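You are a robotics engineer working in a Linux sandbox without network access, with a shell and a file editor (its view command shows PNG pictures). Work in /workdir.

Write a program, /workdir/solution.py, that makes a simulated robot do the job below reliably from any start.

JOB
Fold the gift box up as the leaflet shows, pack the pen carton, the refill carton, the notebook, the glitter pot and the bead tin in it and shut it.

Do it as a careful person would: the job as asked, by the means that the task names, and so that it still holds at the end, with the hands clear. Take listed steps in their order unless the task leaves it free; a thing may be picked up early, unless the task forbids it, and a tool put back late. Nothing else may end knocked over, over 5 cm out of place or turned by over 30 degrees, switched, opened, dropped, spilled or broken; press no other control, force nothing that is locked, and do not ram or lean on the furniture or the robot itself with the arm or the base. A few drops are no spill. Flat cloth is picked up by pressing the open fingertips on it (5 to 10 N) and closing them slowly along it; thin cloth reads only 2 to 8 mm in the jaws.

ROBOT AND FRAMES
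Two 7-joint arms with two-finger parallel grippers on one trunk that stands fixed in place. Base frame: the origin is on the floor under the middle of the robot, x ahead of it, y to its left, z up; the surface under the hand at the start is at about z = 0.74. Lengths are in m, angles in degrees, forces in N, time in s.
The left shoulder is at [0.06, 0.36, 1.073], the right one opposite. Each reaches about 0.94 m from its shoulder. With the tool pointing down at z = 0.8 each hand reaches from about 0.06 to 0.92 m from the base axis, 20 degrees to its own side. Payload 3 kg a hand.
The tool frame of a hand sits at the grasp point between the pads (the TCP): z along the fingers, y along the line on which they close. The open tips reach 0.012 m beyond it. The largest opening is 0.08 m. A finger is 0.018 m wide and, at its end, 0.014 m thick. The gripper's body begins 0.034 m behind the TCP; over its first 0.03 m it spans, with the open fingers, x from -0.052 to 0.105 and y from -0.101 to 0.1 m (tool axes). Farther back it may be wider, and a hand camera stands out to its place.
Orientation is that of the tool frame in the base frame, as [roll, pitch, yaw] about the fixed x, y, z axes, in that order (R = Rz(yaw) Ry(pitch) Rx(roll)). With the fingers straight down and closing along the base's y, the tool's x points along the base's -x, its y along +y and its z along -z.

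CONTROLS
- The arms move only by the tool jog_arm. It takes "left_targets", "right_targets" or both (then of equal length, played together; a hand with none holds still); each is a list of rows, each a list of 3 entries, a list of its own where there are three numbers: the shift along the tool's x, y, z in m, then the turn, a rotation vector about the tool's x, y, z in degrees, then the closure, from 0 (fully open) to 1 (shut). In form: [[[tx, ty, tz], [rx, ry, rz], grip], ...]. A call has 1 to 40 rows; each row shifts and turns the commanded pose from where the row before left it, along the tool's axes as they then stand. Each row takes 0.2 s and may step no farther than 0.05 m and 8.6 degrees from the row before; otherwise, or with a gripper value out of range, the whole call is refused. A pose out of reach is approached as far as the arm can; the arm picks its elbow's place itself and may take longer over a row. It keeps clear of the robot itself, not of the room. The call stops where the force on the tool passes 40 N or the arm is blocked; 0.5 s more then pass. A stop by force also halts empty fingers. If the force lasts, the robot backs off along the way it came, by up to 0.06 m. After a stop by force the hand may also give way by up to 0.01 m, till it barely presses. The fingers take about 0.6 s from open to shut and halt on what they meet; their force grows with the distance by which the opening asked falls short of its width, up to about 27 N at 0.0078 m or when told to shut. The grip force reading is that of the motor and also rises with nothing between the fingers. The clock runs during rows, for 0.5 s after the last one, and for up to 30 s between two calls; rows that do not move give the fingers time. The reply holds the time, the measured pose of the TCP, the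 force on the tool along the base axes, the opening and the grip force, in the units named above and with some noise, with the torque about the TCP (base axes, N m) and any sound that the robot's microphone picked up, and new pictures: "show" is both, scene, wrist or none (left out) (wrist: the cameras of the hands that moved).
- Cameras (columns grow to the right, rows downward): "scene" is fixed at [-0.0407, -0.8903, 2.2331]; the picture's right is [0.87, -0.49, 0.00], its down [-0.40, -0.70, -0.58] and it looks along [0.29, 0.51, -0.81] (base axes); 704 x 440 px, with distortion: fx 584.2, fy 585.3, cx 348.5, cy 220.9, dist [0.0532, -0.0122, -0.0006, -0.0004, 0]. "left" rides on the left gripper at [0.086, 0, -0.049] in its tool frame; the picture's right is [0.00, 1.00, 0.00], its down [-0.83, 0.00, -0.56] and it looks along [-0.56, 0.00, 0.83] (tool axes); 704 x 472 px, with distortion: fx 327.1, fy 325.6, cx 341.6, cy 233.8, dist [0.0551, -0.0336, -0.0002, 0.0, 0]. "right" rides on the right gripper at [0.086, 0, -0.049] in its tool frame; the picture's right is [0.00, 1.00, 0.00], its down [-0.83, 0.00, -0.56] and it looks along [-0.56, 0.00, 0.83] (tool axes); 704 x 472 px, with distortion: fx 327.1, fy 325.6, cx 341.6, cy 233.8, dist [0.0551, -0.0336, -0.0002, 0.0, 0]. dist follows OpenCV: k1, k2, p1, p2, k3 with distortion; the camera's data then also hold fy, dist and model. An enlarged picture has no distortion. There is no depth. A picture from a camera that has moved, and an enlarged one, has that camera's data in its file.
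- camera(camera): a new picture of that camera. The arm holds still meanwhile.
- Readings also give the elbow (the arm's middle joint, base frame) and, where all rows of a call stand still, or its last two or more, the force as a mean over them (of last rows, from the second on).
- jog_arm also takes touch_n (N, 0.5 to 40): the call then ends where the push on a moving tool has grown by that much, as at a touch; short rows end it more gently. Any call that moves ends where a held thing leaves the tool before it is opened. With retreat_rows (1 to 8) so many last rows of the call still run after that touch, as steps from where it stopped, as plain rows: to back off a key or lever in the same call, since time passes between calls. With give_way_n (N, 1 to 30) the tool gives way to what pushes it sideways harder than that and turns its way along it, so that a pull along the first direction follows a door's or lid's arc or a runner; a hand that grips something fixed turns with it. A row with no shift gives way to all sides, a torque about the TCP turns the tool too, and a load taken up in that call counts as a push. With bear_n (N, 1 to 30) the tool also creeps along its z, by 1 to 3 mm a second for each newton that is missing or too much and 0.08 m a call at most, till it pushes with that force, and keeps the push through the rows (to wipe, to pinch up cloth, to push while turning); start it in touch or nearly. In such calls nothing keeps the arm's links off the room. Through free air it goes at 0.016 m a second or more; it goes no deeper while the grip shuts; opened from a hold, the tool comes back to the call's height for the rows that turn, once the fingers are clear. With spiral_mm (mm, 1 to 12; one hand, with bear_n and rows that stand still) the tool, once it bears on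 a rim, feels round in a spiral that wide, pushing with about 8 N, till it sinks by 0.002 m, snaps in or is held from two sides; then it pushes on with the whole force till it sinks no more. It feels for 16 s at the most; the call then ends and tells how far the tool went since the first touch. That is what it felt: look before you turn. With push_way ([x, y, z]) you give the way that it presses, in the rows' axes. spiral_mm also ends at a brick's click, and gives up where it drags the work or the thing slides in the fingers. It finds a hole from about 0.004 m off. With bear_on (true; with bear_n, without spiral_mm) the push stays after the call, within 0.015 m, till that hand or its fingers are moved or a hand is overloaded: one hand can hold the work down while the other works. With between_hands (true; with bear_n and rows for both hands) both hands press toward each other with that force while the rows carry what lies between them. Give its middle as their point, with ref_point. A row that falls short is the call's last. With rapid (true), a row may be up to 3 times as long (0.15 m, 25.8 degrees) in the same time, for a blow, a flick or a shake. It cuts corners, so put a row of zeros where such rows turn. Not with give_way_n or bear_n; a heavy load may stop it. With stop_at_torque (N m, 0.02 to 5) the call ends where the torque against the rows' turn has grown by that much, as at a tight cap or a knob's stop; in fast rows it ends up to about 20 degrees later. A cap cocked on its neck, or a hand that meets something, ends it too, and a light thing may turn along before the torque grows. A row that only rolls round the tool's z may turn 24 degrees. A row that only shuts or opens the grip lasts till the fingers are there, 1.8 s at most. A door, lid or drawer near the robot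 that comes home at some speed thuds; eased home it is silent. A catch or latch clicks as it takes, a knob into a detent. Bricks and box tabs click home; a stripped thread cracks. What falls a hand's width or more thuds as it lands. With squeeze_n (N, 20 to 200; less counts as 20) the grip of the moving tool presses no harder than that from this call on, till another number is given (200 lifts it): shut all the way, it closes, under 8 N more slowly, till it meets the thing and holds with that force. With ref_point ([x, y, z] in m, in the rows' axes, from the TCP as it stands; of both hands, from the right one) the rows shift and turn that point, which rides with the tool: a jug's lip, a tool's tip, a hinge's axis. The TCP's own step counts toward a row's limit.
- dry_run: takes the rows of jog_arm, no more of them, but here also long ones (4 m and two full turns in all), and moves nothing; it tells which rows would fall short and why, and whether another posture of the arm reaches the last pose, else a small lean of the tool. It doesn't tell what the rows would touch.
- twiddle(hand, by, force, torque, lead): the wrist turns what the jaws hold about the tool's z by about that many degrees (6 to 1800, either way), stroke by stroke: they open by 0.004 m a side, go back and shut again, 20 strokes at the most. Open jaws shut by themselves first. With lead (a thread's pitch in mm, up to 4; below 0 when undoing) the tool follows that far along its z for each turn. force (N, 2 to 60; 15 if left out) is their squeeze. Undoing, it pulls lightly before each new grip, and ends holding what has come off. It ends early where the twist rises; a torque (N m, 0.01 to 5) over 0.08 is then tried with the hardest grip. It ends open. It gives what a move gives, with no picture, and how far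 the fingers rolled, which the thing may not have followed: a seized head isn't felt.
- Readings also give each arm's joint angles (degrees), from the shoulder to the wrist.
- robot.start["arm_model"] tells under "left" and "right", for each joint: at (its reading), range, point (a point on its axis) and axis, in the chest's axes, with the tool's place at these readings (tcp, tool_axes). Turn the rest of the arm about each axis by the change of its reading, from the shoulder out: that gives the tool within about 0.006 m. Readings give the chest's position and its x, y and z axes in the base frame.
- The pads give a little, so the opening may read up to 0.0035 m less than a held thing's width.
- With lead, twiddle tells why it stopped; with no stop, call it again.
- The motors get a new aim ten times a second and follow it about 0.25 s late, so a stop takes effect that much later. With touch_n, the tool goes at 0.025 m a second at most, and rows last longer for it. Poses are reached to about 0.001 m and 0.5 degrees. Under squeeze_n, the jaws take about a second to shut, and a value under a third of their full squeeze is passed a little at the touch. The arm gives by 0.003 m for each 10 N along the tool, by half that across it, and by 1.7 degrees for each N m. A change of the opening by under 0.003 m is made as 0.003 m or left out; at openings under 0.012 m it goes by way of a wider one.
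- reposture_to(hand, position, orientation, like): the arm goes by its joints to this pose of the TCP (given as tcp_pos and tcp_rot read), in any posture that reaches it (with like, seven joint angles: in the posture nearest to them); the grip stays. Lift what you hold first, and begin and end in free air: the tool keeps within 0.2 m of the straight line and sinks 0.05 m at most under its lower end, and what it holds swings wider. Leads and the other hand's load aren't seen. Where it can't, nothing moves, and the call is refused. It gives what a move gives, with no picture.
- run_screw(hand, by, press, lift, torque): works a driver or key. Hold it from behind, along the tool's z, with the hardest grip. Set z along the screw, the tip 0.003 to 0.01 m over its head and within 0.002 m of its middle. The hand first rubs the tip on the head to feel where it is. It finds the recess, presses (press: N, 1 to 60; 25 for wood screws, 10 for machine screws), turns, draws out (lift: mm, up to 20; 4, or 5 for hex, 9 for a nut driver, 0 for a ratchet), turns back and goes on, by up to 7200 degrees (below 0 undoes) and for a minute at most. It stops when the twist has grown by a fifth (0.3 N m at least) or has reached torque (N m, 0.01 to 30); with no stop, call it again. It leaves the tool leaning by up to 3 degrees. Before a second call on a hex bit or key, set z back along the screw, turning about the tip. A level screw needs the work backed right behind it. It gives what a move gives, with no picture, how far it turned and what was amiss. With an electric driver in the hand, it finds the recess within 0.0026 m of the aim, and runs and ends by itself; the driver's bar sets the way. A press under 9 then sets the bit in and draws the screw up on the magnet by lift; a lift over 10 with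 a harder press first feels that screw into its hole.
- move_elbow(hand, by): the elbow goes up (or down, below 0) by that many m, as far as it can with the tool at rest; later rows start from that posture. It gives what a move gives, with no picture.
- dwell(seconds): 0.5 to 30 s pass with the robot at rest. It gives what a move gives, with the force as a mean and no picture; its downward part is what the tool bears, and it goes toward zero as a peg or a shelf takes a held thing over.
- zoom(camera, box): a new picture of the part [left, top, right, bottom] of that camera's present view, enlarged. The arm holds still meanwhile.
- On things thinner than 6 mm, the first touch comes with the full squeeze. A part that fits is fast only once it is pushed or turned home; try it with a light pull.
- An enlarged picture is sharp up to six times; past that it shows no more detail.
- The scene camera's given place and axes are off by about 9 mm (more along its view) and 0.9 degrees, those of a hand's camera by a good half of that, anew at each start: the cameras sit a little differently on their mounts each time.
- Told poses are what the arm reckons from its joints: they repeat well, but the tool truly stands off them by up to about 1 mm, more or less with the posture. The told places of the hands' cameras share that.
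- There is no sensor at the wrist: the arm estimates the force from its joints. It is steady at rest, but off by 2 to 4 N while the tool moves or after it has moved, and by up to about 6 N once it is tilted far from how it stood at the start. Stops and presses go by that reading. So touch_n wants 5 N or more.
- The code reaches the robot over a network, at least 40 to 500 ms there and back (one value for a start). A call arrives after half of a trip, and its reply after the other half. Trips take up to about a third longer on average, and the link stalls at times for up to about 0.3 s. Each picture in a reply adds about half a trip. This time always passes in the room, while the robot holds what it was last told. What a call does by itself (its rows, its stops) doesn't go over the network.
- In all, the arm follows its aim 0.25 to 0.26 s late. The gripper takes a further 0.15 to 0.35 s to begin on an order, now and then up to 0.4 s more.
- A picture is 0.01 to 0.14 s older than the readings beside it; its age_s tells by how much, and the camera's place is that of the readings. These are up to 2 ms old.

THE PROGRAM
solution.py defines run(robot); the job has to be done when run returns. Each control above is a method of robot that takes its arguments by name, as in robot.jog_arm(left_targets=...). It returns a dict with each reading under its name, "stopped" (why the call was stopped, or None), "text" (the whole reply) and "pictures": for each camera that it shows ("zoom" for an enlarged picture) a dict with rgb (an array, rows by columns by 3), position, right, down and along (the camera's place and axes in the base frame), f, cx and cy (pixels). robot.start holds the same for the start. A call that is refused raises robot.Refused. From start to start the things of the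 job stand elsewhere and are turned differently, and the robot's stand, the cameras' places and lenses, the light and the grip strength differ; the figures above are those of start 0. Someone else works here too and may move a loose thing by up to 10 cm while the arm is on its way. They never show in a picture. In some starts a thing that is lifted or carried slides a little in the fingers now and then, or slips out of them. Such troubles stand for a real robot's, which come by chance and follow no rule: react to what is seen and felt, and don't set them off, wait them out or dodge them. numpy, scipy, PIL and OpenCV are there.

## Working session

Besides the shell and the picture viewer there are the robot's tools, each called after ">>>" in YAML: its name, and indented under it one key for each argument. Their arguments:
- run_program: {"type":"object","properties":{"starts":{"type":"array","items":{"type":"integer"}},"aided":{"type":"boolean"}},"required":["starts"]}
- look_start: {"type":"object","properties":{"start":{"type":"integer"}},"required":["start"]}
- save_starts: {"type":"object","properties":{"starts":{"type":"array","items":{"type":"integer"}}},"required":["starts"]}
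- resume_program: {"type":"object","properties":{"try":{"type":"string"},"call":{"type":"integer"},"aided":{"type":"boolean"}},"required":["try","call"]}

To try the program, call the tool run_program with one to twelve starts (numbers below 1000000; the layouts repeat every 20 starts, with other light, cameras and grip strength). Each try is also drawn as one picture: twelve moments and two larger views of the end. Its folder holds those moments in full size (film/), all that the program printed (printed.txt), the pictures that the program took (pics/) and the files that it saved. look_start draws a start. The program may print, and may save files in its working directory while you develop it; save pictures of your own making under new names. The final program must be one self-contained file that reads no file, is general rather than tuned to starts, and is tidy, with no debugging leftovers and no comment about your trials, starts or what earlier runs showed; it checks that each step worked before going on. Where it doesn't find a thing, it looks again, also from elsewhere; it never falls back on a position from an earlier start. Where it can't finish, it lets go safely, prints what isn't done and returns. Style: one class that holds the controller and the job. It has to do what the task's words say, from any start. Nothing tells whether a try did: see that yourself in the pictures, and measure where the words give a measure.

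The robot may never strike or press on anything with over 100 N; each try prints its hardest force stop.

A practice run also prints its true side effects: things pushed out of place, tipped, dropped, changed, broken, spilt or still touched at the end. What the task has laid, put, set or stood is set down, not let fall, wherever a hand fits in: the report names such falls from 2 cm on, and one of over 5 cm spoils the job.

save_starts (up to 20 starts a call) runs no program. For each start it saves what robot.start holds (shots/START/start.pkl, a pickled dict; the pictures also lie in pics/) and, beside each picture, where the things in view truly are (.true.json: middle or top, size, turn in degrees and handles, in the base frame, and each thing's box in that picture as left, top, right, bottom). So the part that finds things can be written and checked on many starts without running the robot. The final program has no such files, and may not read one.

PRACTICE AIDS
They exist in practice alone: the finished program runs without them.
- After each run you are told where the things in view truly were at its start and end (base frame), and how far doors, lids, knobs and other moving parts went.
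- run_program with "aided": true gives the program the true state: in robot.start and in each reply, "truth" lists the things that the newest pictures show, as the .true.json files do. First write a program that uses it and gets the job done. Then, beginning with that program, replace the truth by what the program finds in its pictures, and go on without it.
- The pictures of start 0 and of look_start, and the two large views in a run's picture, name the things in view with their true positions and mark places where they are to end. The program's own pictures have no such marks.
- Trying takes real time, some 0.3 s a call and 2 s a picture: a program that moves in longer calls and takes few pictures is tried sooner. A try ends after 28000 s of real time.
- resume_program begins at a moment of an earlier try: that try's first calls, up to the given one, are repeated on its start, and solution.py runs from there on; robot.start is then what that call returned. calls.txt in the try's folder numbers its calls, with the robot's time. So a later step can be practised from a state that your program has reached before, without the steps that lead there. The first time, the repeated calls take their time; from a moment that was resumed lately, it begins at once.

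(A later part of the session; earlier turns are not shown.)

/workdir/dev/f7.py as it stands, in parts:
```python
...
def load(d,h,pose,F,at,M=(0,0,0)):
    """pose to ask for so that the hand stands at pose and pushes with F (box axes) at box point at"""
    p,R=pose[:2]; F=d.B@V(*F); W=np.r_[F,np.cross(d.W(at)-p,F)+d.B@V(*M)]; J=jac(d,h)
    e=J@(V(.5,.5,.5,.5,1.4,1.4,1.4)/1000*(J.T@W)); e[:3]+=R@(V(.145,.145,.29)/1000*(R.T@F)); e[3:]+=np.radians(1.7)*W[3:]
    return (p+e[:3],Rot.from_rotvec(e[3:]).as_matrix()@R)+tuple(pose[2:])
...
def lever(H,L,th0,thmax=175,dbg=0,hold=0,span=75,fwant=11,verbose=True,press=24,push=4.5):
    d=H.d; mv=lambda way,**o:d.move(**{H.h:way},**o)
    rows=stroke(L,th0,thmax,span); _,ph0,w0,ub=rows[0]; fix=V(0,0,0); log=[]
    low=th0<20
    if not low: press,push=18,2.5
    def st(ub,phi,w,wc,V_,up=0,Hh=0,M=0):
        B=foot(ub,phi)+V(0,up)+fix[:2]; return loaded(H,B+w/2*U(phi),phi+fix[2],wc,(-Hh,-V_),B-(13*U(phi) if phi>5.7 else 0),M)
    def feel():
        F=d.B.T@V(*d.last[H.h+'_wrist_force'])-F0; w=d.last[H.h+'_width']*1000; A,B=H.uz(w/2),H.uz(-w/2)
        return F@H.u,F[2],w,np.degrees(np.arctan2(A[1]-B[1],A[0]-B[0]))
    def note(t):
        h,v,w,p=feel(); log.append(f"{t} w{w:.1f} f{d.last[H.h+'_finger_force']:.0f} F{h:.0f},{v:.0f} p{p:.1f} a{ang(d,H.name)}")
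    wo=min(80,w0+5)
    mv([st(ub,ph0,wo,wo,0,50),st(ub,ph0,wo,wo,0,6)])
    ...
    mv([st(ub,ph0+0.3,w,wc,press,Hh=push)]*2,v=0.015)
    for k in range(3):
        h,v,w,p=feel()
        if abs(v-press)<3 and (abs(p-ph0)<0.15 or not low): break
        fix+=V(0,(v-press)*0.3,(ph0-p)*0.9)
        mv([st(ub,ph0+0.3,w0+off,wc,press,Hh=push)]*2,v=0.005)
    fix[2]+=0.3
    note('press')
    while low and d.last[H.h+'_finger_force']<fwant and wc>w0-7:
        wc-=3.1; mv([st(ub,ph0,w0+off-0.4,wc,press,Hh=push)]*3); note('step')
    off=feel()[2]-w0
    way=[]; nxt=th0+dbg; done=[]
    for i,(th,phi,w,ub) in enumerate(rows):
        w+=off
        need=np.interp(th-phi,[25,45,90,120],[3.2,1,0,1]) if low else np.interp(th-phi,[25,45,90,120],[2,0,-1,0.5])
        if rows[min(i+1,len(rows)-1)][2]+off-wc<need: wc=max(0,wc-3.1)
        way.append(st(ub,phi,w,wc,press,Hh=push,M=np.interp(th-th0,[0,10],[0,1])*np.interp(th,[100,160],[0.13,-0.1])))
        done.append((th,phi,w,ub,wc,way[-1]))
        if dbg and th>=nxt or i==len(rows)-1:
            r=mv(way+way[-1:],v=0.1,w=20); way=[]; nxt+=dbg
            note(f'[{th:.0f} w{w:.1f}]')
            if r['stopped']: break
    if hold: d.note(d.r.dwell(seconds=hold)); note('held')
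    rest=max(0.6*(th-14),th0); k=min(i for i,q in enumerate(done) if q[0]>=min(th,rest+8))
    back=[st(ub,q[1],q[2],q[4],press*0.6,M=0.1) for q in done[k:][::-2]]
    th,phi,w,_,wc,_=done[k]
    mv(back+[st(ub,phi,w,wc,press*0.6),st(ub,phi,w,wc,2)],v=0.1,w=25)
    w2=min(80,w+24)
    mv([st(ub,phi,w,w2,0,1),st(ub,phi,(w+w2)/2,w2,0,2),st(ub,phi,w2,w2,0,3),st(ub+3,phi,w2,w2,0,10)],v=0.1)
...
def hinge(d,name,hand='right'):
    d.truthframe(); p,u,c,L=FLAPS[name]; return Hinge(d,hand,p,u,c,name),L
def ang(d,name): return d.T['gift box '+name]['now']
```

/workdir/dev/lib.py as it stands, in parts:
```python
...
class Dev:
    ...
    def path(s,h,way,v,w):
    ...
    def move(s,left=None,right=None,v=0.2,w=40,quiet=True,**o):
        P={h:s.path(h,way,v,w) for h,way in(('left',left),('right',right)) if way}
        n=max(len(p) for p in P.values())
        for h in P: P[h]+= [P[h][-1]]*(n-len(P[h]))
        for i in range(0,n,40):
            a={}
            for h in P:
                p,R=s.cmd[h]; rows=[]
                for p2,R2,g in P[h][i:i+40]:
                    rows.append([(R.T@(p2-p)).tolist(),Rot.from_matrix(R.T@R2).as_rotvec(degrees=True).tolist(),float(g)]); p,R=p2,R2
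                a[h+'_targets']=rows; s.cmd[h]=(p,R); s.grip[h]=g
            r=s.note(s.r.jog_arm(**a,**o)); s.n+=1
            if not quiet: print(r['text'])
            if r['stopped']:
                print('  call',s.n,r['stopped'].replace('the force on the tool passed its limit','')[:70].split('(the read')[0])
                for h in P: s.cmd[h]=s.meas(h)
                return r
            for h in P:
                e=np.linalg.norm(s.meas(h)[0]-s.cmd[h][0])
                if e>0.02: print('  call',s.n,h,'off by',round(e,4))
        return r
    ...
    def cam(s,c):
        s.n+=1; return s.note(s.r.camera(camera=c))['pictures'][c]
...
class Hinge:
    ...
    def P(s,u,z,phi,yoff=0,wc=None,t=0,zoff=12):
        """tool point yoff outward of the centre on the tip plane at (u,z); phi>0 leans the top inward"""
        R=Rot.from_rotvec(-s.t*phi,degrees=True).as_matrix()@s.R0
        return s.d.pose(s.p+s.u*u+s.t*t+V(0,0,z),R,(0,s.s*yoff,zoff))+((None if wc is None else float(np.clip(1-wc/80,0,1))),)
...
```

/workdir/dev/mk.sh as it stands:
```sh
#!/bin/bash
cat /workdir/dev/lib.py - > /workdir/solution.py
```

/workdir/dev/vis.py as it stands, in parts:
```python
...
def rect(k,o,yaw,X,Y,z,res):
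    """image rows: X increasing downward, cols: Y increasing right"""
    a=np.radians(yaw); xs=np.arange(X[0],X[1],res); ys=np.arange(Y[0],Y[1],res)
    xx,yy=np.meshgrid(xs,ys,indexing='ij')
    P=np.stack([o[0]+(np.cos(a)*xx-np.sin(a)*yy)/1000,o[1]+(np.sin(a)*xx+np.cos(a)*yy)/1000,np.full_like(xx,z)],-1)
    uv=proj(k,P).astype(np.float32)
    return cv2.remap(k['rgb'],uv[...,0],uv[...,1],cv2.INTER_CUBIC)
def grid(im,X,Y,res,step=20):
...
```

>>> run_program:
  starts: [10,3]
  aided: true

```text
start 10: the program ran to its end; ended at 481 s after 197 calls; force stops 3, the hardest at 40 N; side effects: none; picture: runs/034_start10/film.png
truly, at the start (base frame, m): gift box middle [0.576, -0.201, 0.741], turned 178.0 degrees; pen carton middle [0.607, 0.142, 0.768], turned -171.0 degrees; gift box inside top [0.576, -0.203, 0.743], turned 178.0 degrees; refill carton middle [0.606, 0.2, 0.766], turned -168.0 degrees; notebook middle [0.625, 0.298, 0.766], turned -165.0 degrees; glitter pot middle [0.539, 0.256, 0.767], turned -169.0 degrees; bead tin middle [0.524, 0.329, 0.767], turned -169.0 degrees; gift box left side middle [0.692, -0.205, 0.741], turned to 0.0 degrees (shut 90.0, open 0.0); gift box left front ear middle [0.696, -0.083, 0.741], turned to -0.0 degrees (shut 90.0, open 0.0); gift box front wall middle [0.581, -0.08, 0.741], turned to -0.0 degrees (shut 90.0, open 0.0); gift box wall top middle [0.582, -0.053, 0.741], turned to -0.0 degrees (shut 90.0, open 0.0); gift box inner wall middle [0.582, -0.026, 0.741], turned to 0.0 degrees (shut 90.0, open 0.0); gift box leaflet middle [0.902, -0.201, 0.873], turned -90.0 degrees; gift box left back ear middle [0.688, -0.325, 0.741], turned to 0.0 degrees (shut 90.0, open 0.0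); gift box back wall middle [0.572, -0.322, 0.741], turned to -0.0 degrees (shut 90.0, open 0.0); order board middle [0.587, 0.245, 0.749], turned -169.0 degrees
truly, at the end (base frame, m): gift box middle [0.6, -0.199, 0.742], turned 177.0 degrees; pen carton middle [0.607, 0.142, 0.768], turned -171.0 degrees; gift box inside top [0.6, -0.201, 0.743], turned 177.0 degrees; refill carton middle [0.606, 0.2, 0.766], turned -168.0 degrees; notebook middle [0.625, 0.298, 0.766], turned -165.0 degrees; glitter pot middle [0.539, 0.256, 0.767], turned -169.0 degrees; bead tin middle [0.524, 0.329, 0.767], turned -169.0 degrees; gift box left lid wing middle [0.67, -0.443, 0.76], turned to 98.4 degrees (shut 90.0, open 0.0); gift box lid middle [0.586, -0.435, 0.741], turned to 0.0 degrees (shut 90.0, open 0.0); gift box lid flap middle [0.581, -0.524, 0.761], turned to 96.6 degrees (shut 90.0, open 0.0); gift box left back ear middle [0.701, -0.321, 0.765], turned to -34.4 degrees (shut 90.0, open 0.0); gift box right lid wing middle [0.501, -0.433, 0.76], turned to 94.6 degrees (shut 90.0, open 0.0); gift box back wall middle [0.593, -0.32, 0.742], turned to -0.0 degrees (shut 90.0, open 0.0); gift box right back ear middle [0.487, -0.308, 0.765], turned to -33.3 degrees (shut 90.0, open 0.0); gift box left side middle [0.692, -0.205, 0.766], turned to 88.3 degrees (shut 90.0, open 0.0); order board middle [0.587, 0.245, 0.749], turned -169.0 degrees
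truly, parts that move: gift box left side turns from 90 (shut) to 0 (open) degrees: 0 at the start, 0 to 153.8 on the way, 88.3 at the end; gift box left front ear turns from 90 (shut) to 0 (open) degrees: -0 at the start, -56.9 to 0.3 on the way, -34.5 at the end; gift box front wall turns from 90 (shut) to 0 (open) degrees: -0 at the start, -0 to 0.4 on the way, 0.1 at the end; gift box wall top turns from 90 (shut) to 0 (open) degrees: -0 at the start, -0.1 to -0 on the way, -0.1 at the end; gift box inner wall turns from 90 (shut) to 0 (open) degrees: 0 at the start, -0.1 to 0 on the way, -0.1 at the end; gift box left back ear turns from 90 (shut) to 0 (open) degrees: 0 at the start, -57.4 to 0.6 on the way, -34.4 at the end; gift box back wall turns from 90 (shut) to 0 (open) degrees: -0 at the start, -0.2 to 0.2 on the way, -0 at the end; gift box right side turns from 90 (shut) to 0 (open) degrees: 0 at the start, 0 to 157.4 on the way, 90 at the end
right side 0.0 -> 7.3 [5. 0.] press w73.7 f0 F4,23 p-1.3 a0.1 | [56 w62.9] w59.3 f0 F2,19 p30.5 a7.3
right side 7.3 -> 29.7 [13. -1.] press w74.7 f0 F4,23 p-1.3 a6.6 | [65 w60.7] w58.2 f5 F7,23 p31.4 a61.3
right side 29.7 -> 68.0 [1. 0.] press w74.0 f0 F3,16 p0.5 a29.7 | [125 w24.8] w24.1 f1 F2,19 p28.7 a123.7
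  call 49 stopped in row 6 (right hand):  at 40 N 
right side 68.0 -> 91.2 [18. -0.] press w73.8 f0 F1,17 p12.2 a67.9 | [172 w3.8] w11.3 f25 F9,29 p26.4 a157.4
left side 0.1 -> 14.3 [0. 0.] press w74.5 f2 F6,27 p-1.4 a0.0 | [56 w63.8] w59.2 f0 F2,25 p30.8 a14.3
left side 14.3 -> 37.3 [-4. -0.] press w74.4 f1 F6,26 p-1.3 a14.1 | [75 w56.3] w54.0 f4 F7,28 p31.9 a74.4
left side 37.3 -> 69.8 [-3.  1.] press w73.5 f0 F4,20 p0.5 a37.3 | [125 w27.0] w25.0 f2 F1,20 p28.4 a130.6
  call 101 stopped in row 16 (right hand):  at 40 N 
left side 69.8 -> 89.0 [-9.  1.] press w72.0 f0 F3,20 p12.3 a69.7 | [172 w2.6] w7.0 f22 F-3,11 p27.6 a153.8
lid flap 0.0 -> 30.7 [1. 2.] press w75.1 f3 F6,26 p-1.2 a0.8 | [62 w62.1] w59.0 f1 F9,28 p28.9 a63.0
lid flap 30.7 -> 96.8 [-0.  1.] press w73.5 f0 F3,19 p0.2 a32.2 | [170 w3.6] w8.1 f0 F9,26 p24.8 a168.3
  call 150 stopped in row 2 (right hand):  at 40 N 
right lid wing 0.3 -> 30.3 [ 4. -1.] press w73.5 f0 F2,25 p-1.4 a0.5 | [62 w60.9] w58.5 f7 F3,31 p28.8 a61.9
right lid wing 30.3 -> 94.8 [3. 0.] press w74.7 f2 F1,20 p0.2 a30.1 | [170 w4.8] w8.8 f0 F8,24 p25.4 a166.0
left lid wing 0.3 -> 29.5 [-2. -0.] press w74.4 f0 F8,25 p-1.4 a0.5 | [62 w61.6] w59.8 f2 F6,25 p27.9 a61.2
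left lid wing 29.5 -> 98.4 [-3. -0.] press w73.2 f0 F5,20 p-0.2 a30.9 | [170 w3.3] w0.0 f17 F1,23 p0.0 a172.0

start 3: the program ran to its end; ended at 940 s after 436 calls; force stops 33, the hardest at 44 N; side effects: none; picture: runs/034_start3/film.png
truly, at the start (base frame, m): gift box middle [0.533, -0.169, 0.741], turned 174.0 degrees; pen carton middle [0.501, 0.206, 0.768], turned 99.0 degrees; gift box inside top [0.533, -0.171, 0.743], turned 174.0 degrees; refill carton middle [0.559, 0.207, 0.766], turned 102.0 degrees; notebook middle [0.657, 0.188, 0.766], turned 105.0 degrees; glitter pot middle [0.615, 0.275, 0.767], turned 101.0 degrees; bead tin middle [0.688, 0.289, 0.767], turned 101.0 degrees; order board middle [0.604, 0.227, 0.749], turned 101.0 degrees; gift box left side middle [0.648, -0.181, 0.741], turned to 0.0 degrees (shut 90.0, open 0.0); gift box leaflet middle [0.845, -0.171, 0.873], turned -92.0 degrees; gift box left front ear middle [0.66, -0.059, 0.741], turned to -0.0 degrees (shut 90.0, open 0.0); gift box left back ear middle [0.636, -0.3, 0.741], turned to 0.0 degrees (shut 90.0, open 0.0); gift box front wall middle [0.545, -0.049, 0.741], turned to -0.0 degrees (shut 90.0, open 0.0); gift box back wall middle [0.521, -0.29, 0.741], turned to -0.0 degrees (shut 90.0, open 0.0); gift box wall top middle [0.547, -0.022, 0.741], turned to -0.0 degrees (shut 90.0, open 0.0); gift box inner wall middle [0.55, 0.005, 0.741], turned to 0.0 degrees (shut 90.0, open 0.0)
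truly, at the end (base frame, m): gift box middle [0.524, -0.194, 0.742], turned -178.0 degrees; pen carton middle [0.501, 0.206, 0.768], turned 99.0 degrees; gift box inside top [0.524, -0.195, 0.743], turned -178.0 degrees; refill carton middle [0.559, 0.207, 0.766], turned 102.0 degrees; notebook middle [0.657, 0.188, 0.766], turned 105.0 degrees; glitter pot middle [0.615, 0.275, 0.767], turned 101.0 degrees; bead tin middle [0.688, 0.289, 0.767], turned 101.0 degrees; gift box left lid wing middle [0.618, -0.43, 0.76], turned to 93.5 degrees (shut 90.0, open 0.0); gift box lid middle [0.532, -0.43, 0.741], turned to 0.0 degrees (shut 90.0, open 0.0); gift box left back ear middle [0.627, -0.31, 0.765], turned to -9.6 degrees (shut 90.0, open 0.0); gift box lid flap middle [0.535, -0.54, 0.744], turned to 7.6 degrees (shut 90.0, open 0.0); gift box right lid wing middle [0.446, -0.436, 0.76], turned to 92.8 degrees (shut 90.0, open 0.0); gift box back wall middle [0.528, -0.314, 0.742], turned to -0.0 degrees (shut 90.0, open 0.0); gift box right back ear middle [0.42, -0.312, 0.766], turned to -37.3 degrees (shut 90.0, open 0.0); gift box left side middle [0.619, -0.191, 0.765], turned to 82.9 degrees (shut 90.0, open 0.0); order board middle [0.604, 0.227, 0.749], turned 101.0 degrees
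truly, parts that move: gift box left side turns from 90 (shut) to 0 (open) degrees: 0 at the start, 0 to 142.8 on the way, 82.9 at the end; gift box left front ear turns from 90 (shut) to 0 (open) degrees: -0 at the start, -17.4 to 0.4 on the way, -9.7 at the end; gift box left back ear turns from 90 (shut) to 0 (open) degrees: 0 at the start, -17.4 to 0.8 on the way, -9.6 at the end; gift box front wall turns from 90 (shut) to 0 (open) degrees: -0 at the start, -0 to 0.9 on the way, 0.2 at the end; gift box back wall turns from 90 (shut) to 0 (open) degrees: -0 at the start, -0.9 to 0.3 on the way, -0 at the end; gift box wall top turns from 90 (shut) to 0 (open) degrees: -0 at the start, -0.2 to -0 on the way, -0.1 at the end; gift box inner wall turns from 90 (shut) to 0 (open) degrees: 0 at the start, -0.1 to 0 on the way, -0 at the end; gift box right side turns from 90 (shut) to 0 (open) degrees: 0 at the start, 0 to 156.3 on the way, 90.5 at the end
,22 p-1.4 a-0.1 | [62 w55.2] w50.7 f0 F3,24 p24.5 a0.1
  call 289 right off by 0.1226
  call 290 right off by 0.1228
  call 292 stopped in row 5 (right hand):  at 44 N 
  call 293 right off by 0.0505
  call 294 right off by 0.0508
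  call 295 right off by 0.0503
  call 296 right off by 0.0522
  call 297 right off by 0.0532
  call 298 right off by 0.0543
  call 299 right off by 0.0547
  call 300 right off by 0.0549
  call 301 right off by 0.055
  call 302 right off by 0.0532
  call 303 right off by 0.0499
  call 304 right off by 0.0482
  call 305 right off by 0.0392
lid flap 6.5 -> 6.5 [ -1. -16.] press w74.6 f1 F-4,22 p-0.5 a-0.1 | [62 w54.4] w47.2 f0 F-0,26 p24.0 a-0.0
  call 306 right off by 0.0863
  call 307 right off by 0.1009
  call 309 stopped in row 5 (right hand):  at 40 N 
  call 317 stopped in row 7 (right hand):  at 40 N 
  call 319 right off by 0.0432
right lid wing 0.6 -> 0.1 [-8.  2.] press w74.2 f0 F8,23 p-1.4 a0.5 | [62 w61.5] w65.4 f2 F-2,21 p6.9 a0.2
  call 320 right off by 0.1434
  call 321 right off by 0.1427
  call 323 stopped in row 3 (right hand):  at 40 N 
  call 333 stopped in row 3 (right hand):  at 40 N 
  call 334 right off by 0.0418
right lid wing 0.1 -> 3.2 [5. 1.] press w73.9 f0 F4,23 p-1.4 a0.7 | [62 w53.5] w57.3 f23 F-9,32 p7.4 a14.3
  call 335 right off by 0.1434
  call 336 right off by 0.1467
  call 338 stopped in row 3 (right hand):  at 40 N 
  call 346 stopped in row 11 (right hand):  at 40 N 
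right lid wing 3.2 -> 3.1 [5. 2.] press w73.9 f0 F3,24 p-1.3 a3.1 | [62 w54.0] w52.0 f0 F-2,-0 p5.6 a3.1
  call 350 right off by 0.0258
  call 351 right off by 0.0389
  call 353 stopped in row 6 (right hand):  at 40 N 
  call 363 right off by 0.0266
  call 364 right off by 0.0427
right lid wing 3.1 -> 1.0 [1. 1.] press w74.1 f0 F7,23 p-1.3 a1.9 | [62 w61.4] w70.6 f17 F6,25 p5.7 a14.7
  call 365 right off by 0.0702
  call 366 right off by 0.0705
  call 368 stopped in row 6 (right hand):  at 40 N 
right lid wing 1.0 -> 29.5 [ 6. -0.] press w73.8 f0 F3,23 p-1.3 a1.3 | [62 w61.0] w58.2 f6 F6,28 p27.8 a61.0
right lid wing 29.5 -> 93.1 [ 9. -0.] press w73.6 f0 F5,19 p0.3 a29.2 | [170 w3.7] w8.3 f20 F9,25 p25.4 a162.8
left lid wing 0.6 -> 5.4 [-1.  0.] press w74.6 f1 F5,22 p-1.3 a0.1 | [62 w61.9] w57.3 f0 F-2,20 p27.4 a5.3
left lid wing 5.4 -> 30.3 [-5.  1.] press w74.2 f1 F5,23 p-1.3 a4.7 | [62 w61.8] w60.6 f7 F8,26 p25.6 a62.8
left lid wing 30.3 -> 93.5 [-5.  1.] press w74.1 f0 F1,17 p0.2 a30.1 | [170 w4.2] w8.0 f21 F10,22 p25.6 a163.5
```

```bash
cd /workdir; for r in runs/034*; do echo == $r; head -c -1400 $r/printed.txt; done
```

```text
== runs/034_start10
right side 0.0 -> 7.3 [5. 0.] press w73.7 f0 F4,23 p-1.3 a0.1 | [56 w62.9] w59.3 f0 F2,19 p30.5 a7.3
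right side 7.3 -> 29.7 [13. -1.] press w74.7 f0 F4,23 p-1.3 a6.6 | [65 w60.7] w58.2 f5 F7,23 p31.4 a61.3
right side 29.7 -> 68.0 [1. 0.] pr== runs/034_start3
  call 12 stopped in row 2 (right hand):  at 40 N 
right side 0.0 -> 10.3 [4. 0.] press w74.2 f1 F3,24 p-1.3 a0.0 | [56 w63.4] w60.0 f0 F3,25 p30.7 a10.3
  call 24 stopped in row 11 (right hand):  at 41 N 
right side 10.3 -> 18.4 [17. -1.] press w73.9 f0 F3,23 p-1.2 a10.4 | [69 w58.0] w55.8 f0 F0,1 p19.6 a18.4
  call 39 stopped in row 1 (right hand):  at 40 N 
  call 40 stopped in row 2 (right hand):  at 40 N 
right side 18.4 -> 19.2 [18. -1.] press w75.2 f1 F2,24 p-0.2 a16.7 | [78 w55.9] w69.4 f0 F0,-1 p-0.1 a17.6
  call 53 stopped in row 36 (right hand):  at 43 N 
  call 54 stopped in row 3 (right hand):  at 42 N 
right side 19.2 -> 36.4 [37.  2.] press w74.1 f0 F2,22 p0.0 a17.9 | [125 w20.7] w38.6 f1 F-2,2 p32.8 a55.9
right side 36.4 -> 67.1 [ 4. -1.] press w73.6 f0 F3,19 p0.1 a36.4 | [125 w26.8] w25.3 f1 F3,22 p28.6 a124.8
  call 77 stopped in row 10 (right hand):  at 40 N 
  call 78 stopped in row 3 (right hand):  at 44 N 
right side 67.1 -> 81.4 [18.  2.] press w73.3 f0 F3,19 p11.5 a67.0 | [172 w3.4] w21.9 f2 F0,5 p28.0 a139.9
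  call 89 stopped in row 13 (right hand):  at 40 N 
  call 90 stopped in row 6 (right hand):  at 40 N 
right side 81.4 -> 92.6 [14.  1.] press w65.6 f0 F5,20 p15.1 a81.3 | [172 w3.3] w7.2 f30 F2,8 p26.0 a156.3
  call 96 stopped in row 5 (right hand):  at 40 N 
left side 0.5 -> 6.9 [-17.  -1.] press w74.9 f1 F7,22 p-1.2 a0.0 | [56 w58.1] w50.2 f0 F6,19 p30.3 a6.9
  call 119 stopped in row 12 (right hand):  at 40 N 
left side 6.9 -> 18.0 [-20.  -1.] press w73.9 f0 F5,24 p-1.5 a5.9 | [56 w63.3] w55.8 f0 F-0,0 p19.9 a18.0
left side 18.0 -> 36.8 [-11.  -2.] press w74.6 f0 F6,25 p-0.1 a16.1 | [78 w55.2] w54.1 f5 F10,26 p32.0 a76.5
  call 147 stopped in row 39 (right hand):  at 40 N 
left side 36.8 -> 56.8 [-20.  -0.] press w73.4 f0 F3,17 p0.2 a36.8 | [125 w26.8] w30.4 f0 F3,3 p25.3 a91.3
  call 158 stopped in row 37 (right hand):  at 40 N 
left side 56.8 -> 70.8 [-16.  -1.] press w73.3 f0 F6,19 p9.1 a56.8 | [165 w9.4] w33.9 f1 F3,6 p24.8 a108.1
  call 170 stopped in row 6 (right hand):  at 40 N 
  call 171 stopped in row 11 (right hand):  at 43 N 
left side 70.8 -> 83.9 [-17.  -1.] press w71.7 f0 F4,21 p13.1 a70.7 | [172 w2.8] w18.2 f2 F3,6 p29.1 a142.0
  call 183 stopped in row 29 (right hand):  at 40 N 
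left side 83.9 -> 84.2 [-20.  -1.] press w63.4 f0 F6,19 p16.7 a84.1 | [172 w2.7] w32.3 f2 F1,5 p26.9 a134.7
  call 187 right off by 0.0424
  call 188 right off by 0.0565
  call 190 stopped in row 6 (right hand):  at 40 N 
lid flap 0.0 -> 12.1 [-2.  0.] press w73.8 f0 F8,23 p-1.5 a0.4 | [62 w61.0] w60.2 f0 F2,23 p22.6 a12.1
  call 203 right off by 0.1148
  call 204 right off by 0.1157
  call 206 stopped in row 4 (right hand):  at 40 N 
  call 207 right off by 0.0242
  call 208 right off by 0.0249
  call 209 right off by 0.0223
  call 210 right off by 0.0231
  call 211 right off by 0.0262
  call 212 right off by 0.0255
  call 213 right off by 0.0251
  call 214 right off by 0.0242
  call 215 right off by 0.0243
  call 216 right off by 0.0258
  call 217 right off by 0.0277
  call 218 right off by 0.0254
  call 219 right off by 0.0242
lid flap 12.1 -> 9.6 [ 1. -9.] press w75.8 f4 F-11,24 p-1.3 a5.6 | [162 w2.0] w0.0 f23 F0,24 p0.0 a9.6
  call 221 right off by 0.1146
  call 222 right off by 0.1133
  call 224 stopped in row 5 (right hand):  at 41 N 
  call 225 right off by 0.0504
  call 226 right off by 0.0506
  call 227 right off by 0.0499
  call 228 right off by 0.0522
  call 229 right off by 0.0533
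  call 230 right off by 0.0549
  call 231 right off by 0.0554
  call 232 right off by 0.0553
  call 233 right off by 0.055
  call 234 stopped in row 27 (right hand):  at 42 N 
  call 237 right off by 0.0298
lid flap 9.6 -> 6.7 [-4. 15.] press w74.4 f0 F-2,22 p-0.5 a0.0 | [162 w1.6] w35.5 f0 F-0,2 p30.4 a0.1
  call 238 right off by 0.1469
  call 239 right off by 0.1524
  call 241 stopped in row 3 (right hand):  at 42 N 
  call 242 right off by 0.0327
  call 243 right off by 0.0324
  call 244 right off by 0.0362
  call 245 right off by 0.0374
  call 246 right off by 0.0407
  call 247 right off by 0.0439
  call 248 right off by 0.0442
  call 249 right off by 0.044
  call 250 right off by 0.0441
  call 251 right off by 0.0433
  call 252 right off by 0.0354
  call 253 right off by 0.0333
  call 254 right off by 0.0214
lid flap 6.7 -> 6.4 [ -3. -15.] press w75.7 f3 F-10,18 p-1.5 a0.2 | [62 w54.8] w52.0 f0 F6,27 p24.3 a4.0
  call 255 right off by 0.103
  call 256 right off by 0.0992
  call 258 stopped in row 5 (right hand):  at 42 N 
  call 259 right off by 0.0323
  call 260 right off by 0.0323
  call 261 right off by 0.0324
  call 262 right off by 0.0339
  call 263 right off by 0.0355
  call 264 right off by 0.037
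  call 265 right off by 0.0361
  call 266 right off by 0.0357
  call 267 right off by 0.0356
  call 268 right off by 0.035
  call 269 right off by 0.0299
  call 270 right off by 0.0295
  call 271 right off by 0.0216
lid flap 6.4 -> 6.5 [1. 4.] press w76.2 f5 F-10,24 p-1.4 a-0.0 | [62 w54.9] w50.2 f0 F2,27 p24.3 a0.2
  call 272 right off by 0.1051
  call 273 right off by 0.1063
  call 275 stopped in row 5 (right hand):  at 41 N 
  call 276 right off by 0.0365
  call 277 right off by 0.0365
  call 278 right off by 0.036
  call 279 right off by 0.0374
  call 280 right off by 0.0385
  call 281 right off by 0.0392
  call 282 right off by 0.0392
  call 283 right off by 0.0385
  call 284 right off by 0.0388
  call 285 right off by 0.0383
  call 286 right off by 0.0351
  call 287 right off by 0.0342
  call 288 right off by 0.0268
lid flap 6.5 -> 6.5 [1. 0.] press w74.9 f1 F-2,22 p-1.4 a-0.1 | [62 w55.2] w50.7 f0 F3,24 p24.5 a0.1
  call 289 right off by 0.1226
  call 290 right off by 0.1228
  call 292 stopped in row 5 (right hand):  at 44 N 
  call 293 right off by 0.0505
  call 294 right off by 0.0508
  call 295 right off by 0.0503
  call 296 right off by 0.0522
  call 297 right off by 0.0532
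  call 298 right off by 0.0543
  call 299 right off by 0.0547
  call 300 right off by 0.0549
  call 301 right off by 0.055
  call 302 right off by 0.0532
  call 303 right off by 0.0499
  call 304 right off by 0.0482
  call 305 right off by 0.0392
lid flap 6.5 -> 6.5 [ -1. -16.] press w74.6 f1 F-4,22 p-0.5 a-0.1 | [62 w54.4] w47.2 f0 F-0,26 p24.0 a-0.0
  call 306 right off by 0.0863
  call 307 right off by 0.1009
  call 309 stopped in row 5 (right hand):  at 40 N 
  call 317 stopped in row 7 (right hand):  at 40 N 
  call 319 right off by 0.0432
right lid wing 0.6 -> 0.1 [-8.  2.] press w74.2 f0 F8,23 p-1.4 a0.5 | [62 w61.5] w65.4 f2 F-2,21 p6.9 a0.2
  call 320 right off by 0.1434
  call 321 right off by 0.1427
  call 323 stopped in row 3 (right hand):  at 40 N 
  ca
```

View /workdir/runs/034_start3/film.png

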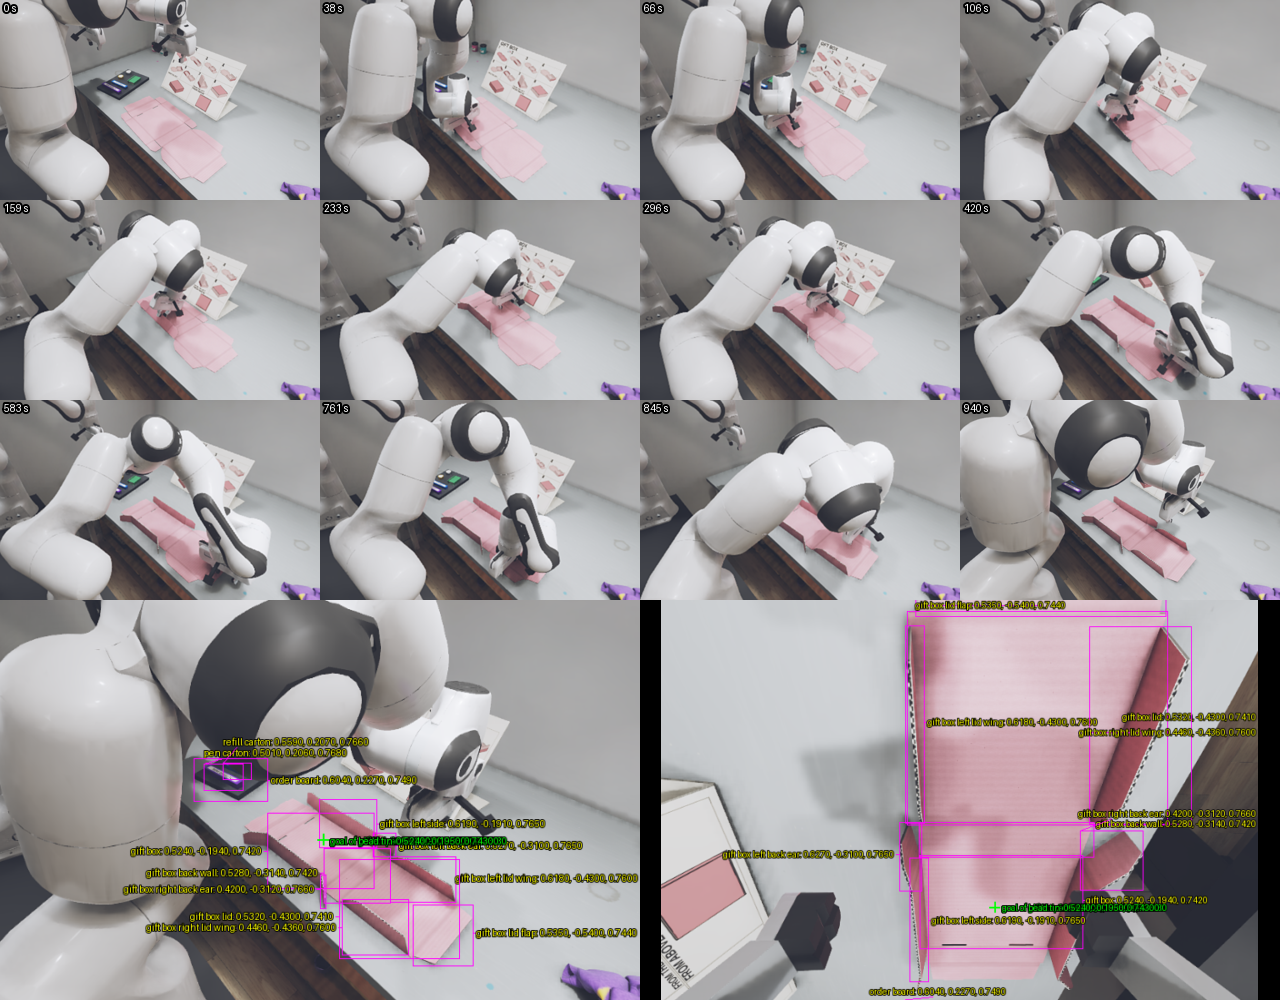

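```bash
cd /workdir; sed -n '185,190p' runs/034_start3/calls.txt | cut -c1-400; ls runs/034_start3
```

```text
185 400.3 s jog_arm
186 401.9 s jog_arm
187 403.6 s jog_arm
188 406.9 s jog_arm
189 407.3 s camera
190 409.4 s jog_arm
calls.txt
film
film.png
pics
printed.txt
solution.py
```

```bash
cd /workdir; python3 - <<'EOF'
s=open('dev/f7.py').read()
s=s.replace("""    low=th0<20
    if not low: press,push=18,2.5
""","""    low=th0<20
    press,push,dw=(22,4.5,4.6) if th0<5 else (17,3.2,3.6) if low else (13,2,0)
""")
s=s.replace("""    while low and d.last[H.h+'_finger_force']<fwant and wc>w0-7:
        wc-=3.1; mv([st(ub,ph0,w0+off-0.4,wc,press,Hh=push)]*3); note('step')
""","""    if dw:
        wc-=max(3.1,dw-(feel()[2]-wc-0.2)); mv([st(ub,ph0,w0+off-0.4,wc,press,Hh=push)]*3); log.pop(); note('step')
""")
s=s.replace("""[3.2,1,0,1]) if low""","""[dw-1.6,1,0,1]) if low""")
s=s.replace("""note(f'[{th:.0f} w{w:.1f}]')""","""note(f'[{th:.0f} w{w:.1f}]'); log.append(str(np.round(d.last[H.h+'_joint angles']).astype(int)))""")
open('dev/f7.py','w').write(s)
l=open('dev/lib.py').read()
l=l.replace("if e>0.02: print('  call',s.n,h,'off by',round(e,4))","if e>0.02: raise RuntimeError(f'call {s.n} {h} off by {e:.3f} q {s.last[h+\"_joint angles\"]}')")
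open('dev/lib.py','w').write(l)
EOF
cat dev/f7.py - <<'EOF' | sh dev/mk.sh
def run(robot):
    d=Dev(robot)
    for name in ('right side','left side','lid flap'):
        for k in range(5):
            H,L=hinge(d,name)
            d.move(right=[H.P(-30,170,0)]); d.cam('right')
            H,L=hinge(d,name); a=ang(d,name)
            if a>62: break
            print(np.round(d.last['right_joint angles']).astype(int),end='')
            lever(H,L,max(a,0),thmax=(56 if 'side' in name else 62) if a<7 else 130)
            d.move(right=[H.P(-30,170,0)])
EOF
```

```text
(no output)
```

>>> run_program:
  starts: [3]
  aided: true

```text
start 3: the program ran to its end; ended at 274 s after 133 calls; force stops 4, the hardest at 40 N; side effects: none; picture: runs/035_start3/film.png
truly, at the start (base frame, m): gift box middle [0.533, -0.169, 0.741], turned 174.0 degrees; pen carton middle [0.501, 0.206, 0.768], turned 99.0 degrees; gift box inside top [0.533, -0.171, 0.743], turned 174.0 degrees; refill carton middle [0.559, 0.207, 0.766], turned 102.0 degrees; notebook middle [0.657, 0.188, 0.766], turned 105.0 degrees; glitter pot middle [0.615, 0.275, 0.767], turned 101.0 degrees; bead tin middle [0.688, 0.289, 0.767], turned 101.0 degrees; order board middle [0.604, 0.227, 0.749], turned 101.0 degrees; gift box left side middle [0.648, -0.181, 0.741], turned to 0.0 degrees (shut 90.0, open 0.0); gift box leaflet middle [0.845, -0.171, 0.873], turned -92.0 degrees; gift box left front ear middle [0.66, -0.059, 0.741], turned to -0.0 degrees (shut 90.0, open 0.0); gift box left back ear middle [0.636, -0.3, 0.741], turned to 0.0 degrees (shut 90.0, open 0.0); gift box front wall middle [0.545, -0.049, 0.741], turned to -0.0 degrees (shut 90.0, open 0.0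); gift box back wall middle [0.521, -0.29, 0.741], turned to -0.0 degrees (shut 90.0, open 0.0); gift box wall top middle [0.547, -0.022, 0.741], turned to -0.0 degrees (shut 90.0, open 0.0); gift box inner wall middle [0.55, 0.005, 0.741], turned to 0.0 degrees (shut 90.0, open 0.0)
truly, at the end (base frame, m): gift box middle [0.564, -0.165, 0.742], turned 176.0 degrees; pen carton middle [0.501, 0.206, 0.768], turned 99.0 degrees; gift box inside top [0.564, -0.167, 0.743], turned 176.0 degrees; refill carton middle [0.559, 0.207, 0.766], turned 102.0 degrees; notebook middle [0.657, 0.188, 0.766], turned 105.0 degrees; glitter pot middle [0.615, 0.275, 0.767], turned 101.0 degrees; bead tin middle [0.688, 0.289, 0.767], turned 101.0 degrees; gift box lid flap middle [0.541, -0.5, 0.76], turned to 66.6 degrees (shut 90.0, open 0.0); gift box lid middle [0.548, -0.401, 0.741], turned to 0.0 degrees (shut 90.0, open 0.0); gift box right lid wing middle [0.442, -0.397, 0.742], turned to 0.2 degrees (shut 90.0, open 0.0); gift box left lid wing middle [0.654, -0.411, 0.742], turned to 0.3 degrees (shut 90.0, open 0.0); gift box back wall middle [0.556, -0.285, 0.742], turned to -0.0 degrees (shut 90.0, open 0.0); gift box left back ear middle [0.655, -0.292, 0.764], turned to 0.3 degrees (shut 90.0, open 0.0); gift box right back ear middle [0.445, -0.277, 0.755], turned to 0.0 degrees (shut 90.0, open 0.0); order board middle [0.604, 0.227, 0.749], turned 101.0 degrees; gift box left side middle [0.664, -0.172, 0.764], turned to 70.5 degrees (shut 90.0, open 0.0)
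truly, parts that move: gift box left side turns from 90 (shut) to 0 (open) degrees: 0 at the start, 0 to 129.5 on the way, 70.5 at the end; gift box left front ear turns from 90 (shut) to 0 (open) degrees: -0 at the start, -0 to 0.5 on the way, 0.3 at the end; gift box left back ear turns from 90 (shut) to 0 (open) degrees: 0 at the start, 0 to 0.3 on the way, 0.3 at the end; gift box front wall turns from 90 (shut) to 0 (open) degrees: -0 at the start, -0 to 0.3 on the way, 0.1 at the end; gift box back wall turns from 90 (shut) to 0 (open) degrees: -0 at the start, -0.1 to 0.1 on the way, -0 at the end; gift box wall top turns from 90 (shut) to 0 (open) degrees: -0 at the start, -0 to -0 on the way, -0 at the end; gift box inner wall turns from 90 (shut) to 0 (open) degrees: 0 at the start, 0 to 0 on the way, -0 at the end; gift box right side turns from 90 (shut) to 0 (open) degrees: 0 at the start, 0 to 71.9 on the way, 35.1 at the end
[ 15  -1  11 145   1  36 -59]right side 0.0 -> 2.3 [ 2. -1.] step w74.6 f12 F4,22 p-1.3 a0.0 | [56 w64.2] w58.9 f0 F3,21 p30.9 a2.3 | [ -2  30  23 129   3  51 -65]
[  3  -1  23 145   0  36 -59]  call 24 stopped in row 12 (right hand):  at 40 N 
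right side 2.3 -> 14.8 [17. -1.] step w73.9 f15 F4,24 p-1.5 a1.6 | [56 w63.7] w56.6 f0 F2,4 p22.2 a14.8 | [ -9  29  30 135  -6  40 -57]
[ -9   2  33 142  -2  37 -58]right side 14.8 -> 15.9 [12.  0.] step w73.0 f9 F2,17 p-0.1 a14.7 | [73 w56.4] w55.4 f0 F7,20 p31.2 a15.9 | [-14  36  34 124  -8  54 -57]
[-14   4  38 140  -4  37 -57]right side 15.9 -> 35.4 [ 6. -0.] step w73.6 f9 F0,20 p0.2 a16.0 | [74 w56.3] w55.2 f0 F7,27 p31.7 a71.9 | [-18  40  37 121 -11  56 -56]
[-20   5  43 139  -6  38 -56]  call 63 stopped in row 13 (right hand):  at 40 N 
right side 35.4 -> 35.7 [36.  0.] press w74.2 f0 F2,15 p0.3 a35.4 | [125 w27.0] w58.9 f1 F1,2 p12.2 a59.5 | [-16  33  34 133 -25  33 -44]
[-19  31  39 107 -24  52 -52]left side 0.5 -> 25.3 [-4.  1.] step w74.9 f15 F4,26 p-1.6 a0.1 | [56 w64.5] w62.4 f5 F9,25 p30.6 a55.5 | [ 21  43 -12 108 -78   2   9]
[-17  29  36 108 -22  50 -53]  call 87 stopped in row 30 (right hand):  at 40 N 
  call 88 stopped in row 2 (right hand):  at 40 N 
left side 25.3 -> 51.9 [-36.  -3.] press w73.9 f0 F5,16 p-0.6 a25.7 | [125 w23.5] w41.1 f2 F0,2 p30.1 a99.4 | [ 30  43 -21 111 -77  -3  12]
[-16  22  35 117 -18  45 -56]left side 51.9 -> 70.7 [-4. -0.] press w73.9 f0 F4,14 p7.6 a51.8 | [130 w28.9] w28.2 f1 F1,19 p29.0 a129.5 | [ 52  48 -43 120 -70 -17  14]
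[-30   4  17 138  -2  37  -8]lid flap 0.0 -> 29.9 [1. 5.] step w73.4 f12 F5,23 p-1.2 a0.9 | [62 w61.0] w57.9 f6 F9,26 p28.6 a62.4 | [ 17  30 -27 134 -44  22  38]
[-18   4   5 138  -1  37  -8]lid flap 29.9 -> 66.6 [1. 7.] press w74.6 f0 F2,16 p0.0 a29.9 | [130 w28.5] w26.9 f0 F3,20 p28.6 a123.0 | [ 31  35 -37 135 -26  19  29]
```

```bash
cd /workdir; python3 - <<'EOF'
import json,numpy as np
T={}
for c in('scene','left','right'):
    for x in json.load(open(f'shots/10/pics/000_{c}.true.json'))['things']: T[x['name']]=x
for c in('scene',):
    for s in (3,8):
        for x in json.load(open(f'shots/{s}/pics/000_{c}.true.json'))['things']: T.setdefault(x['name'],x)
for n,x in T.items(): print({k:v for k,v in x.items() if k not in('box',)})
EOF
```

```text
{'name': 'gift box', 'centre': [0.576, -0.201, 0.741], 'size': [0.183, 0.193, 0.003], 'yaw': 178.0, 'tilt': 0, 'foot_top_z': [0.74, 0.743]}
{'name': 'pen carton', 'centre': [0.607, 0.142, 0.768], 'size': [0.148, 0.024, 0.02], 'yaw': -171.0, 'tilt': 0, 'foot_top_z': [0.758, 0.778]}
{'name': 'gift box inside', 'top': [0.576, -0.203, 0.743], 'size': [0.156, 0.156], 'yaw': 178.0}
{'name': 'refill carton', 'centre': [0.606, 0.2, 0.766], 'size': [0.118, 0.022, 0.017], 'yaw': -168.0, 'tilt': 0, 'foot_top_z': [0.758, 0.775]}
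{'name': 'notebook', 'centre': [0.625, 0.298, 0.766], 'size': [0.054, 0.076, 0.017], 'yaw': -165.0, 'tilt': 0, 'foot_top_z': [0.758, 0.775]}
{'name': 'glitter pot', 'centre': [0.539, 0.256, 0.767], 'size': [0.035, 0.035, 0.019], 'yaw': -169.0, 'tilt': 0, 'foot_top_z': [0.758, 0.777]}
{'name': 'bead tin', 'centre': [0.524, 0.329, 0.767], 'size': [0.041, 0.041, 0.019], 'yaw': -169.0, 'tilt': 0, 'foot_top_z': [0.758, 0.777]}
{'name': 'gift box left side', 'centre': [0.692, -0.205, 0.741], 'moves': 'turns', 'axis': [-0.03, -1.0, 0.0], 'pivot': [0.668, -0.204, 0.741], 'now': 0.0, 'shut_open': [90.0, 0.0]}
{'name': 'gift box left front ear', 'centre': [0.696, -0.083, 0.741], 'handles': [[0.687, -0.06, 0.741]], 'moves': 'turns', 'axis': [1.0, -0.03, 0.0], 'pivot': [0.696, -0.112, 0.741], 'now': -0.0, 'shut_open': [90.0, 0.0]}
{'name': 'gift box front wall', 'centre': [0.581, -0.08, 0.741], 'moves': 'turns', 'axis': [1.0, -0.03, 0.0], 'pivot': [0.58, -0.105, 0.741], 'now': -0.0, 'shut_open': [90.0, 0.0]}
{'name': 'gift box wall top', 'centre': [0.582, -0.053, 0.741], 'moves': 'turns', 'axis': [1.0, -0.03, 0.0], 'pivot': [0.581, -0.057, 0.741], 'now': -0.0, 'shut_open': [90.0, 0.0]}
{'name': 'gift box inner wall', 'centre': [0.582, -0.026, 0.741], 'handles': [[0.583, -0.011, 0.741]], 'moves': 'turns', 'axis': [1.0, -0.03, 0.0], 'pivot': [0.582, -0.05, 0.741], 'now': 0.0, 'shut_open': [90.0, 0.0]}
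{'name': 'gift box leaflet', 'centre': [0.902, -0.201, 0.873], 'size': [0.42, 0.193, 0.265], 'yaw': -90.0, 'tilt': 0, 'foot_top_z': [0.74, 1.005]}
{'name': 'gift box left back ear', 'centre': [0.688, -0.325, 0.741], 'handles': [[0.677, -0.345, 0.741]], 'moves': 'turns', 'axis': [-1.0, 0.03, 0.0], 'pivot': [0.689, -0.298, 0.741], 'now': 0.0, 'shut_open': [90.0, 0.0]}
{'name': 'gift box back wall', 'centre': [0.572, -0.322, 0.741], 'moves': 'turns', 'axis': [-1.0, 0.03, 0.0], 'pivot': [0.573, -0.298, 0.741], 'now': -0.0, 'shut_open': [90.0, 0.0]}
{'name': 'order board', 'centre': [0.587, 0.245, 0.749], 'size': [0.19, 0.28, 0.018], 'yaw': -169.0, 'tilt': 0, 'foot_top_z': [0.74, 0.758]}
{'name': 'gift box right front ear', 'centre': [0.453, 0.039, 0.741], 'handles': [[0.463, 0.06, 0.741]], 'moves': 'turns', 'axis': [0.96, -0.28, 0.0], 'pivot': [0.444, 0.011, 0.741], 'now': -0.0, 'shut_open': [90.0, 0.0]}
{'name': 'gift box right side', 'centre': [0.418, -0.078, 0.741], 'moves': 'turns', 'axis': [0.28, 0.96, 0.0], 'pivot': [0.441, -0.085, 0.741], 'now': 0.0, 'shut_open': [90.0, 0.0]}
```

```bash
cd /workdir; ls runs/002_start2/pics runs/003_start3/pics runs/004_start10/pics | head -70
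```

```text
runs/002_start2/pics:
000_left.json
000_left.png
000_right.json
000_right.png
000_scene.json
000_scene.png
001_zoom.json
001_zoom.png
002_zoom.json
002_zoom.png
003_zoom.json
003_zoom.png
004_zoom.json
004_zoom.png
005_zoom.json
005_zoom.png
006_zoom.json
006_zoom.png

runs/003_start3/pics:
000_left.json
000_left.png
000_right.json
000_right.png
000_scene.json
000_scene.png
002_right.json
002_right.png
004_right.json
004_right.png
007_left.json
007_left.png
009_left.json
009_left.png

runs/004_start10/pics:
000_left.json
000_left.png
000_right.json
000_right.png
000_scene.json
000_scene.png
002_right.json
002_right.png
004_right.json
004_right.png
007_right.json
007_right.png
010_zoom.json
010_zoom.png
011_zoom.json
011_zoom.png
013_zoom.json
013_zoom.png
014_zoom.json
014_zoom.png
```

```bash
cd /workdir; cat > tmp/r.py <<'EOF'
import sys; sys.path.insert(0,'dev')
from vis import *
ims=[]
for f in ('002','004','007'):
    k=load(f'runs/004_start10/pics/{f}_right.png'); print(k['position'])
    X,Y=(-160,160),(-390,220)
    ims.append(grid(rect(k,(0.576,-0.201),-2,X,Y,0.743,0.5),X,Y,0.5,40))
Image.fromarray(np.vstack(ims[:2])).save('tmp/m.png')
EOF
python3 tmp/r.py
```

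```text
[0.5747, -0.1012, 0.9495]
[0.5676, -0.2914, 0.9498]
[0.5612, -0.4816, 0.9496]
```

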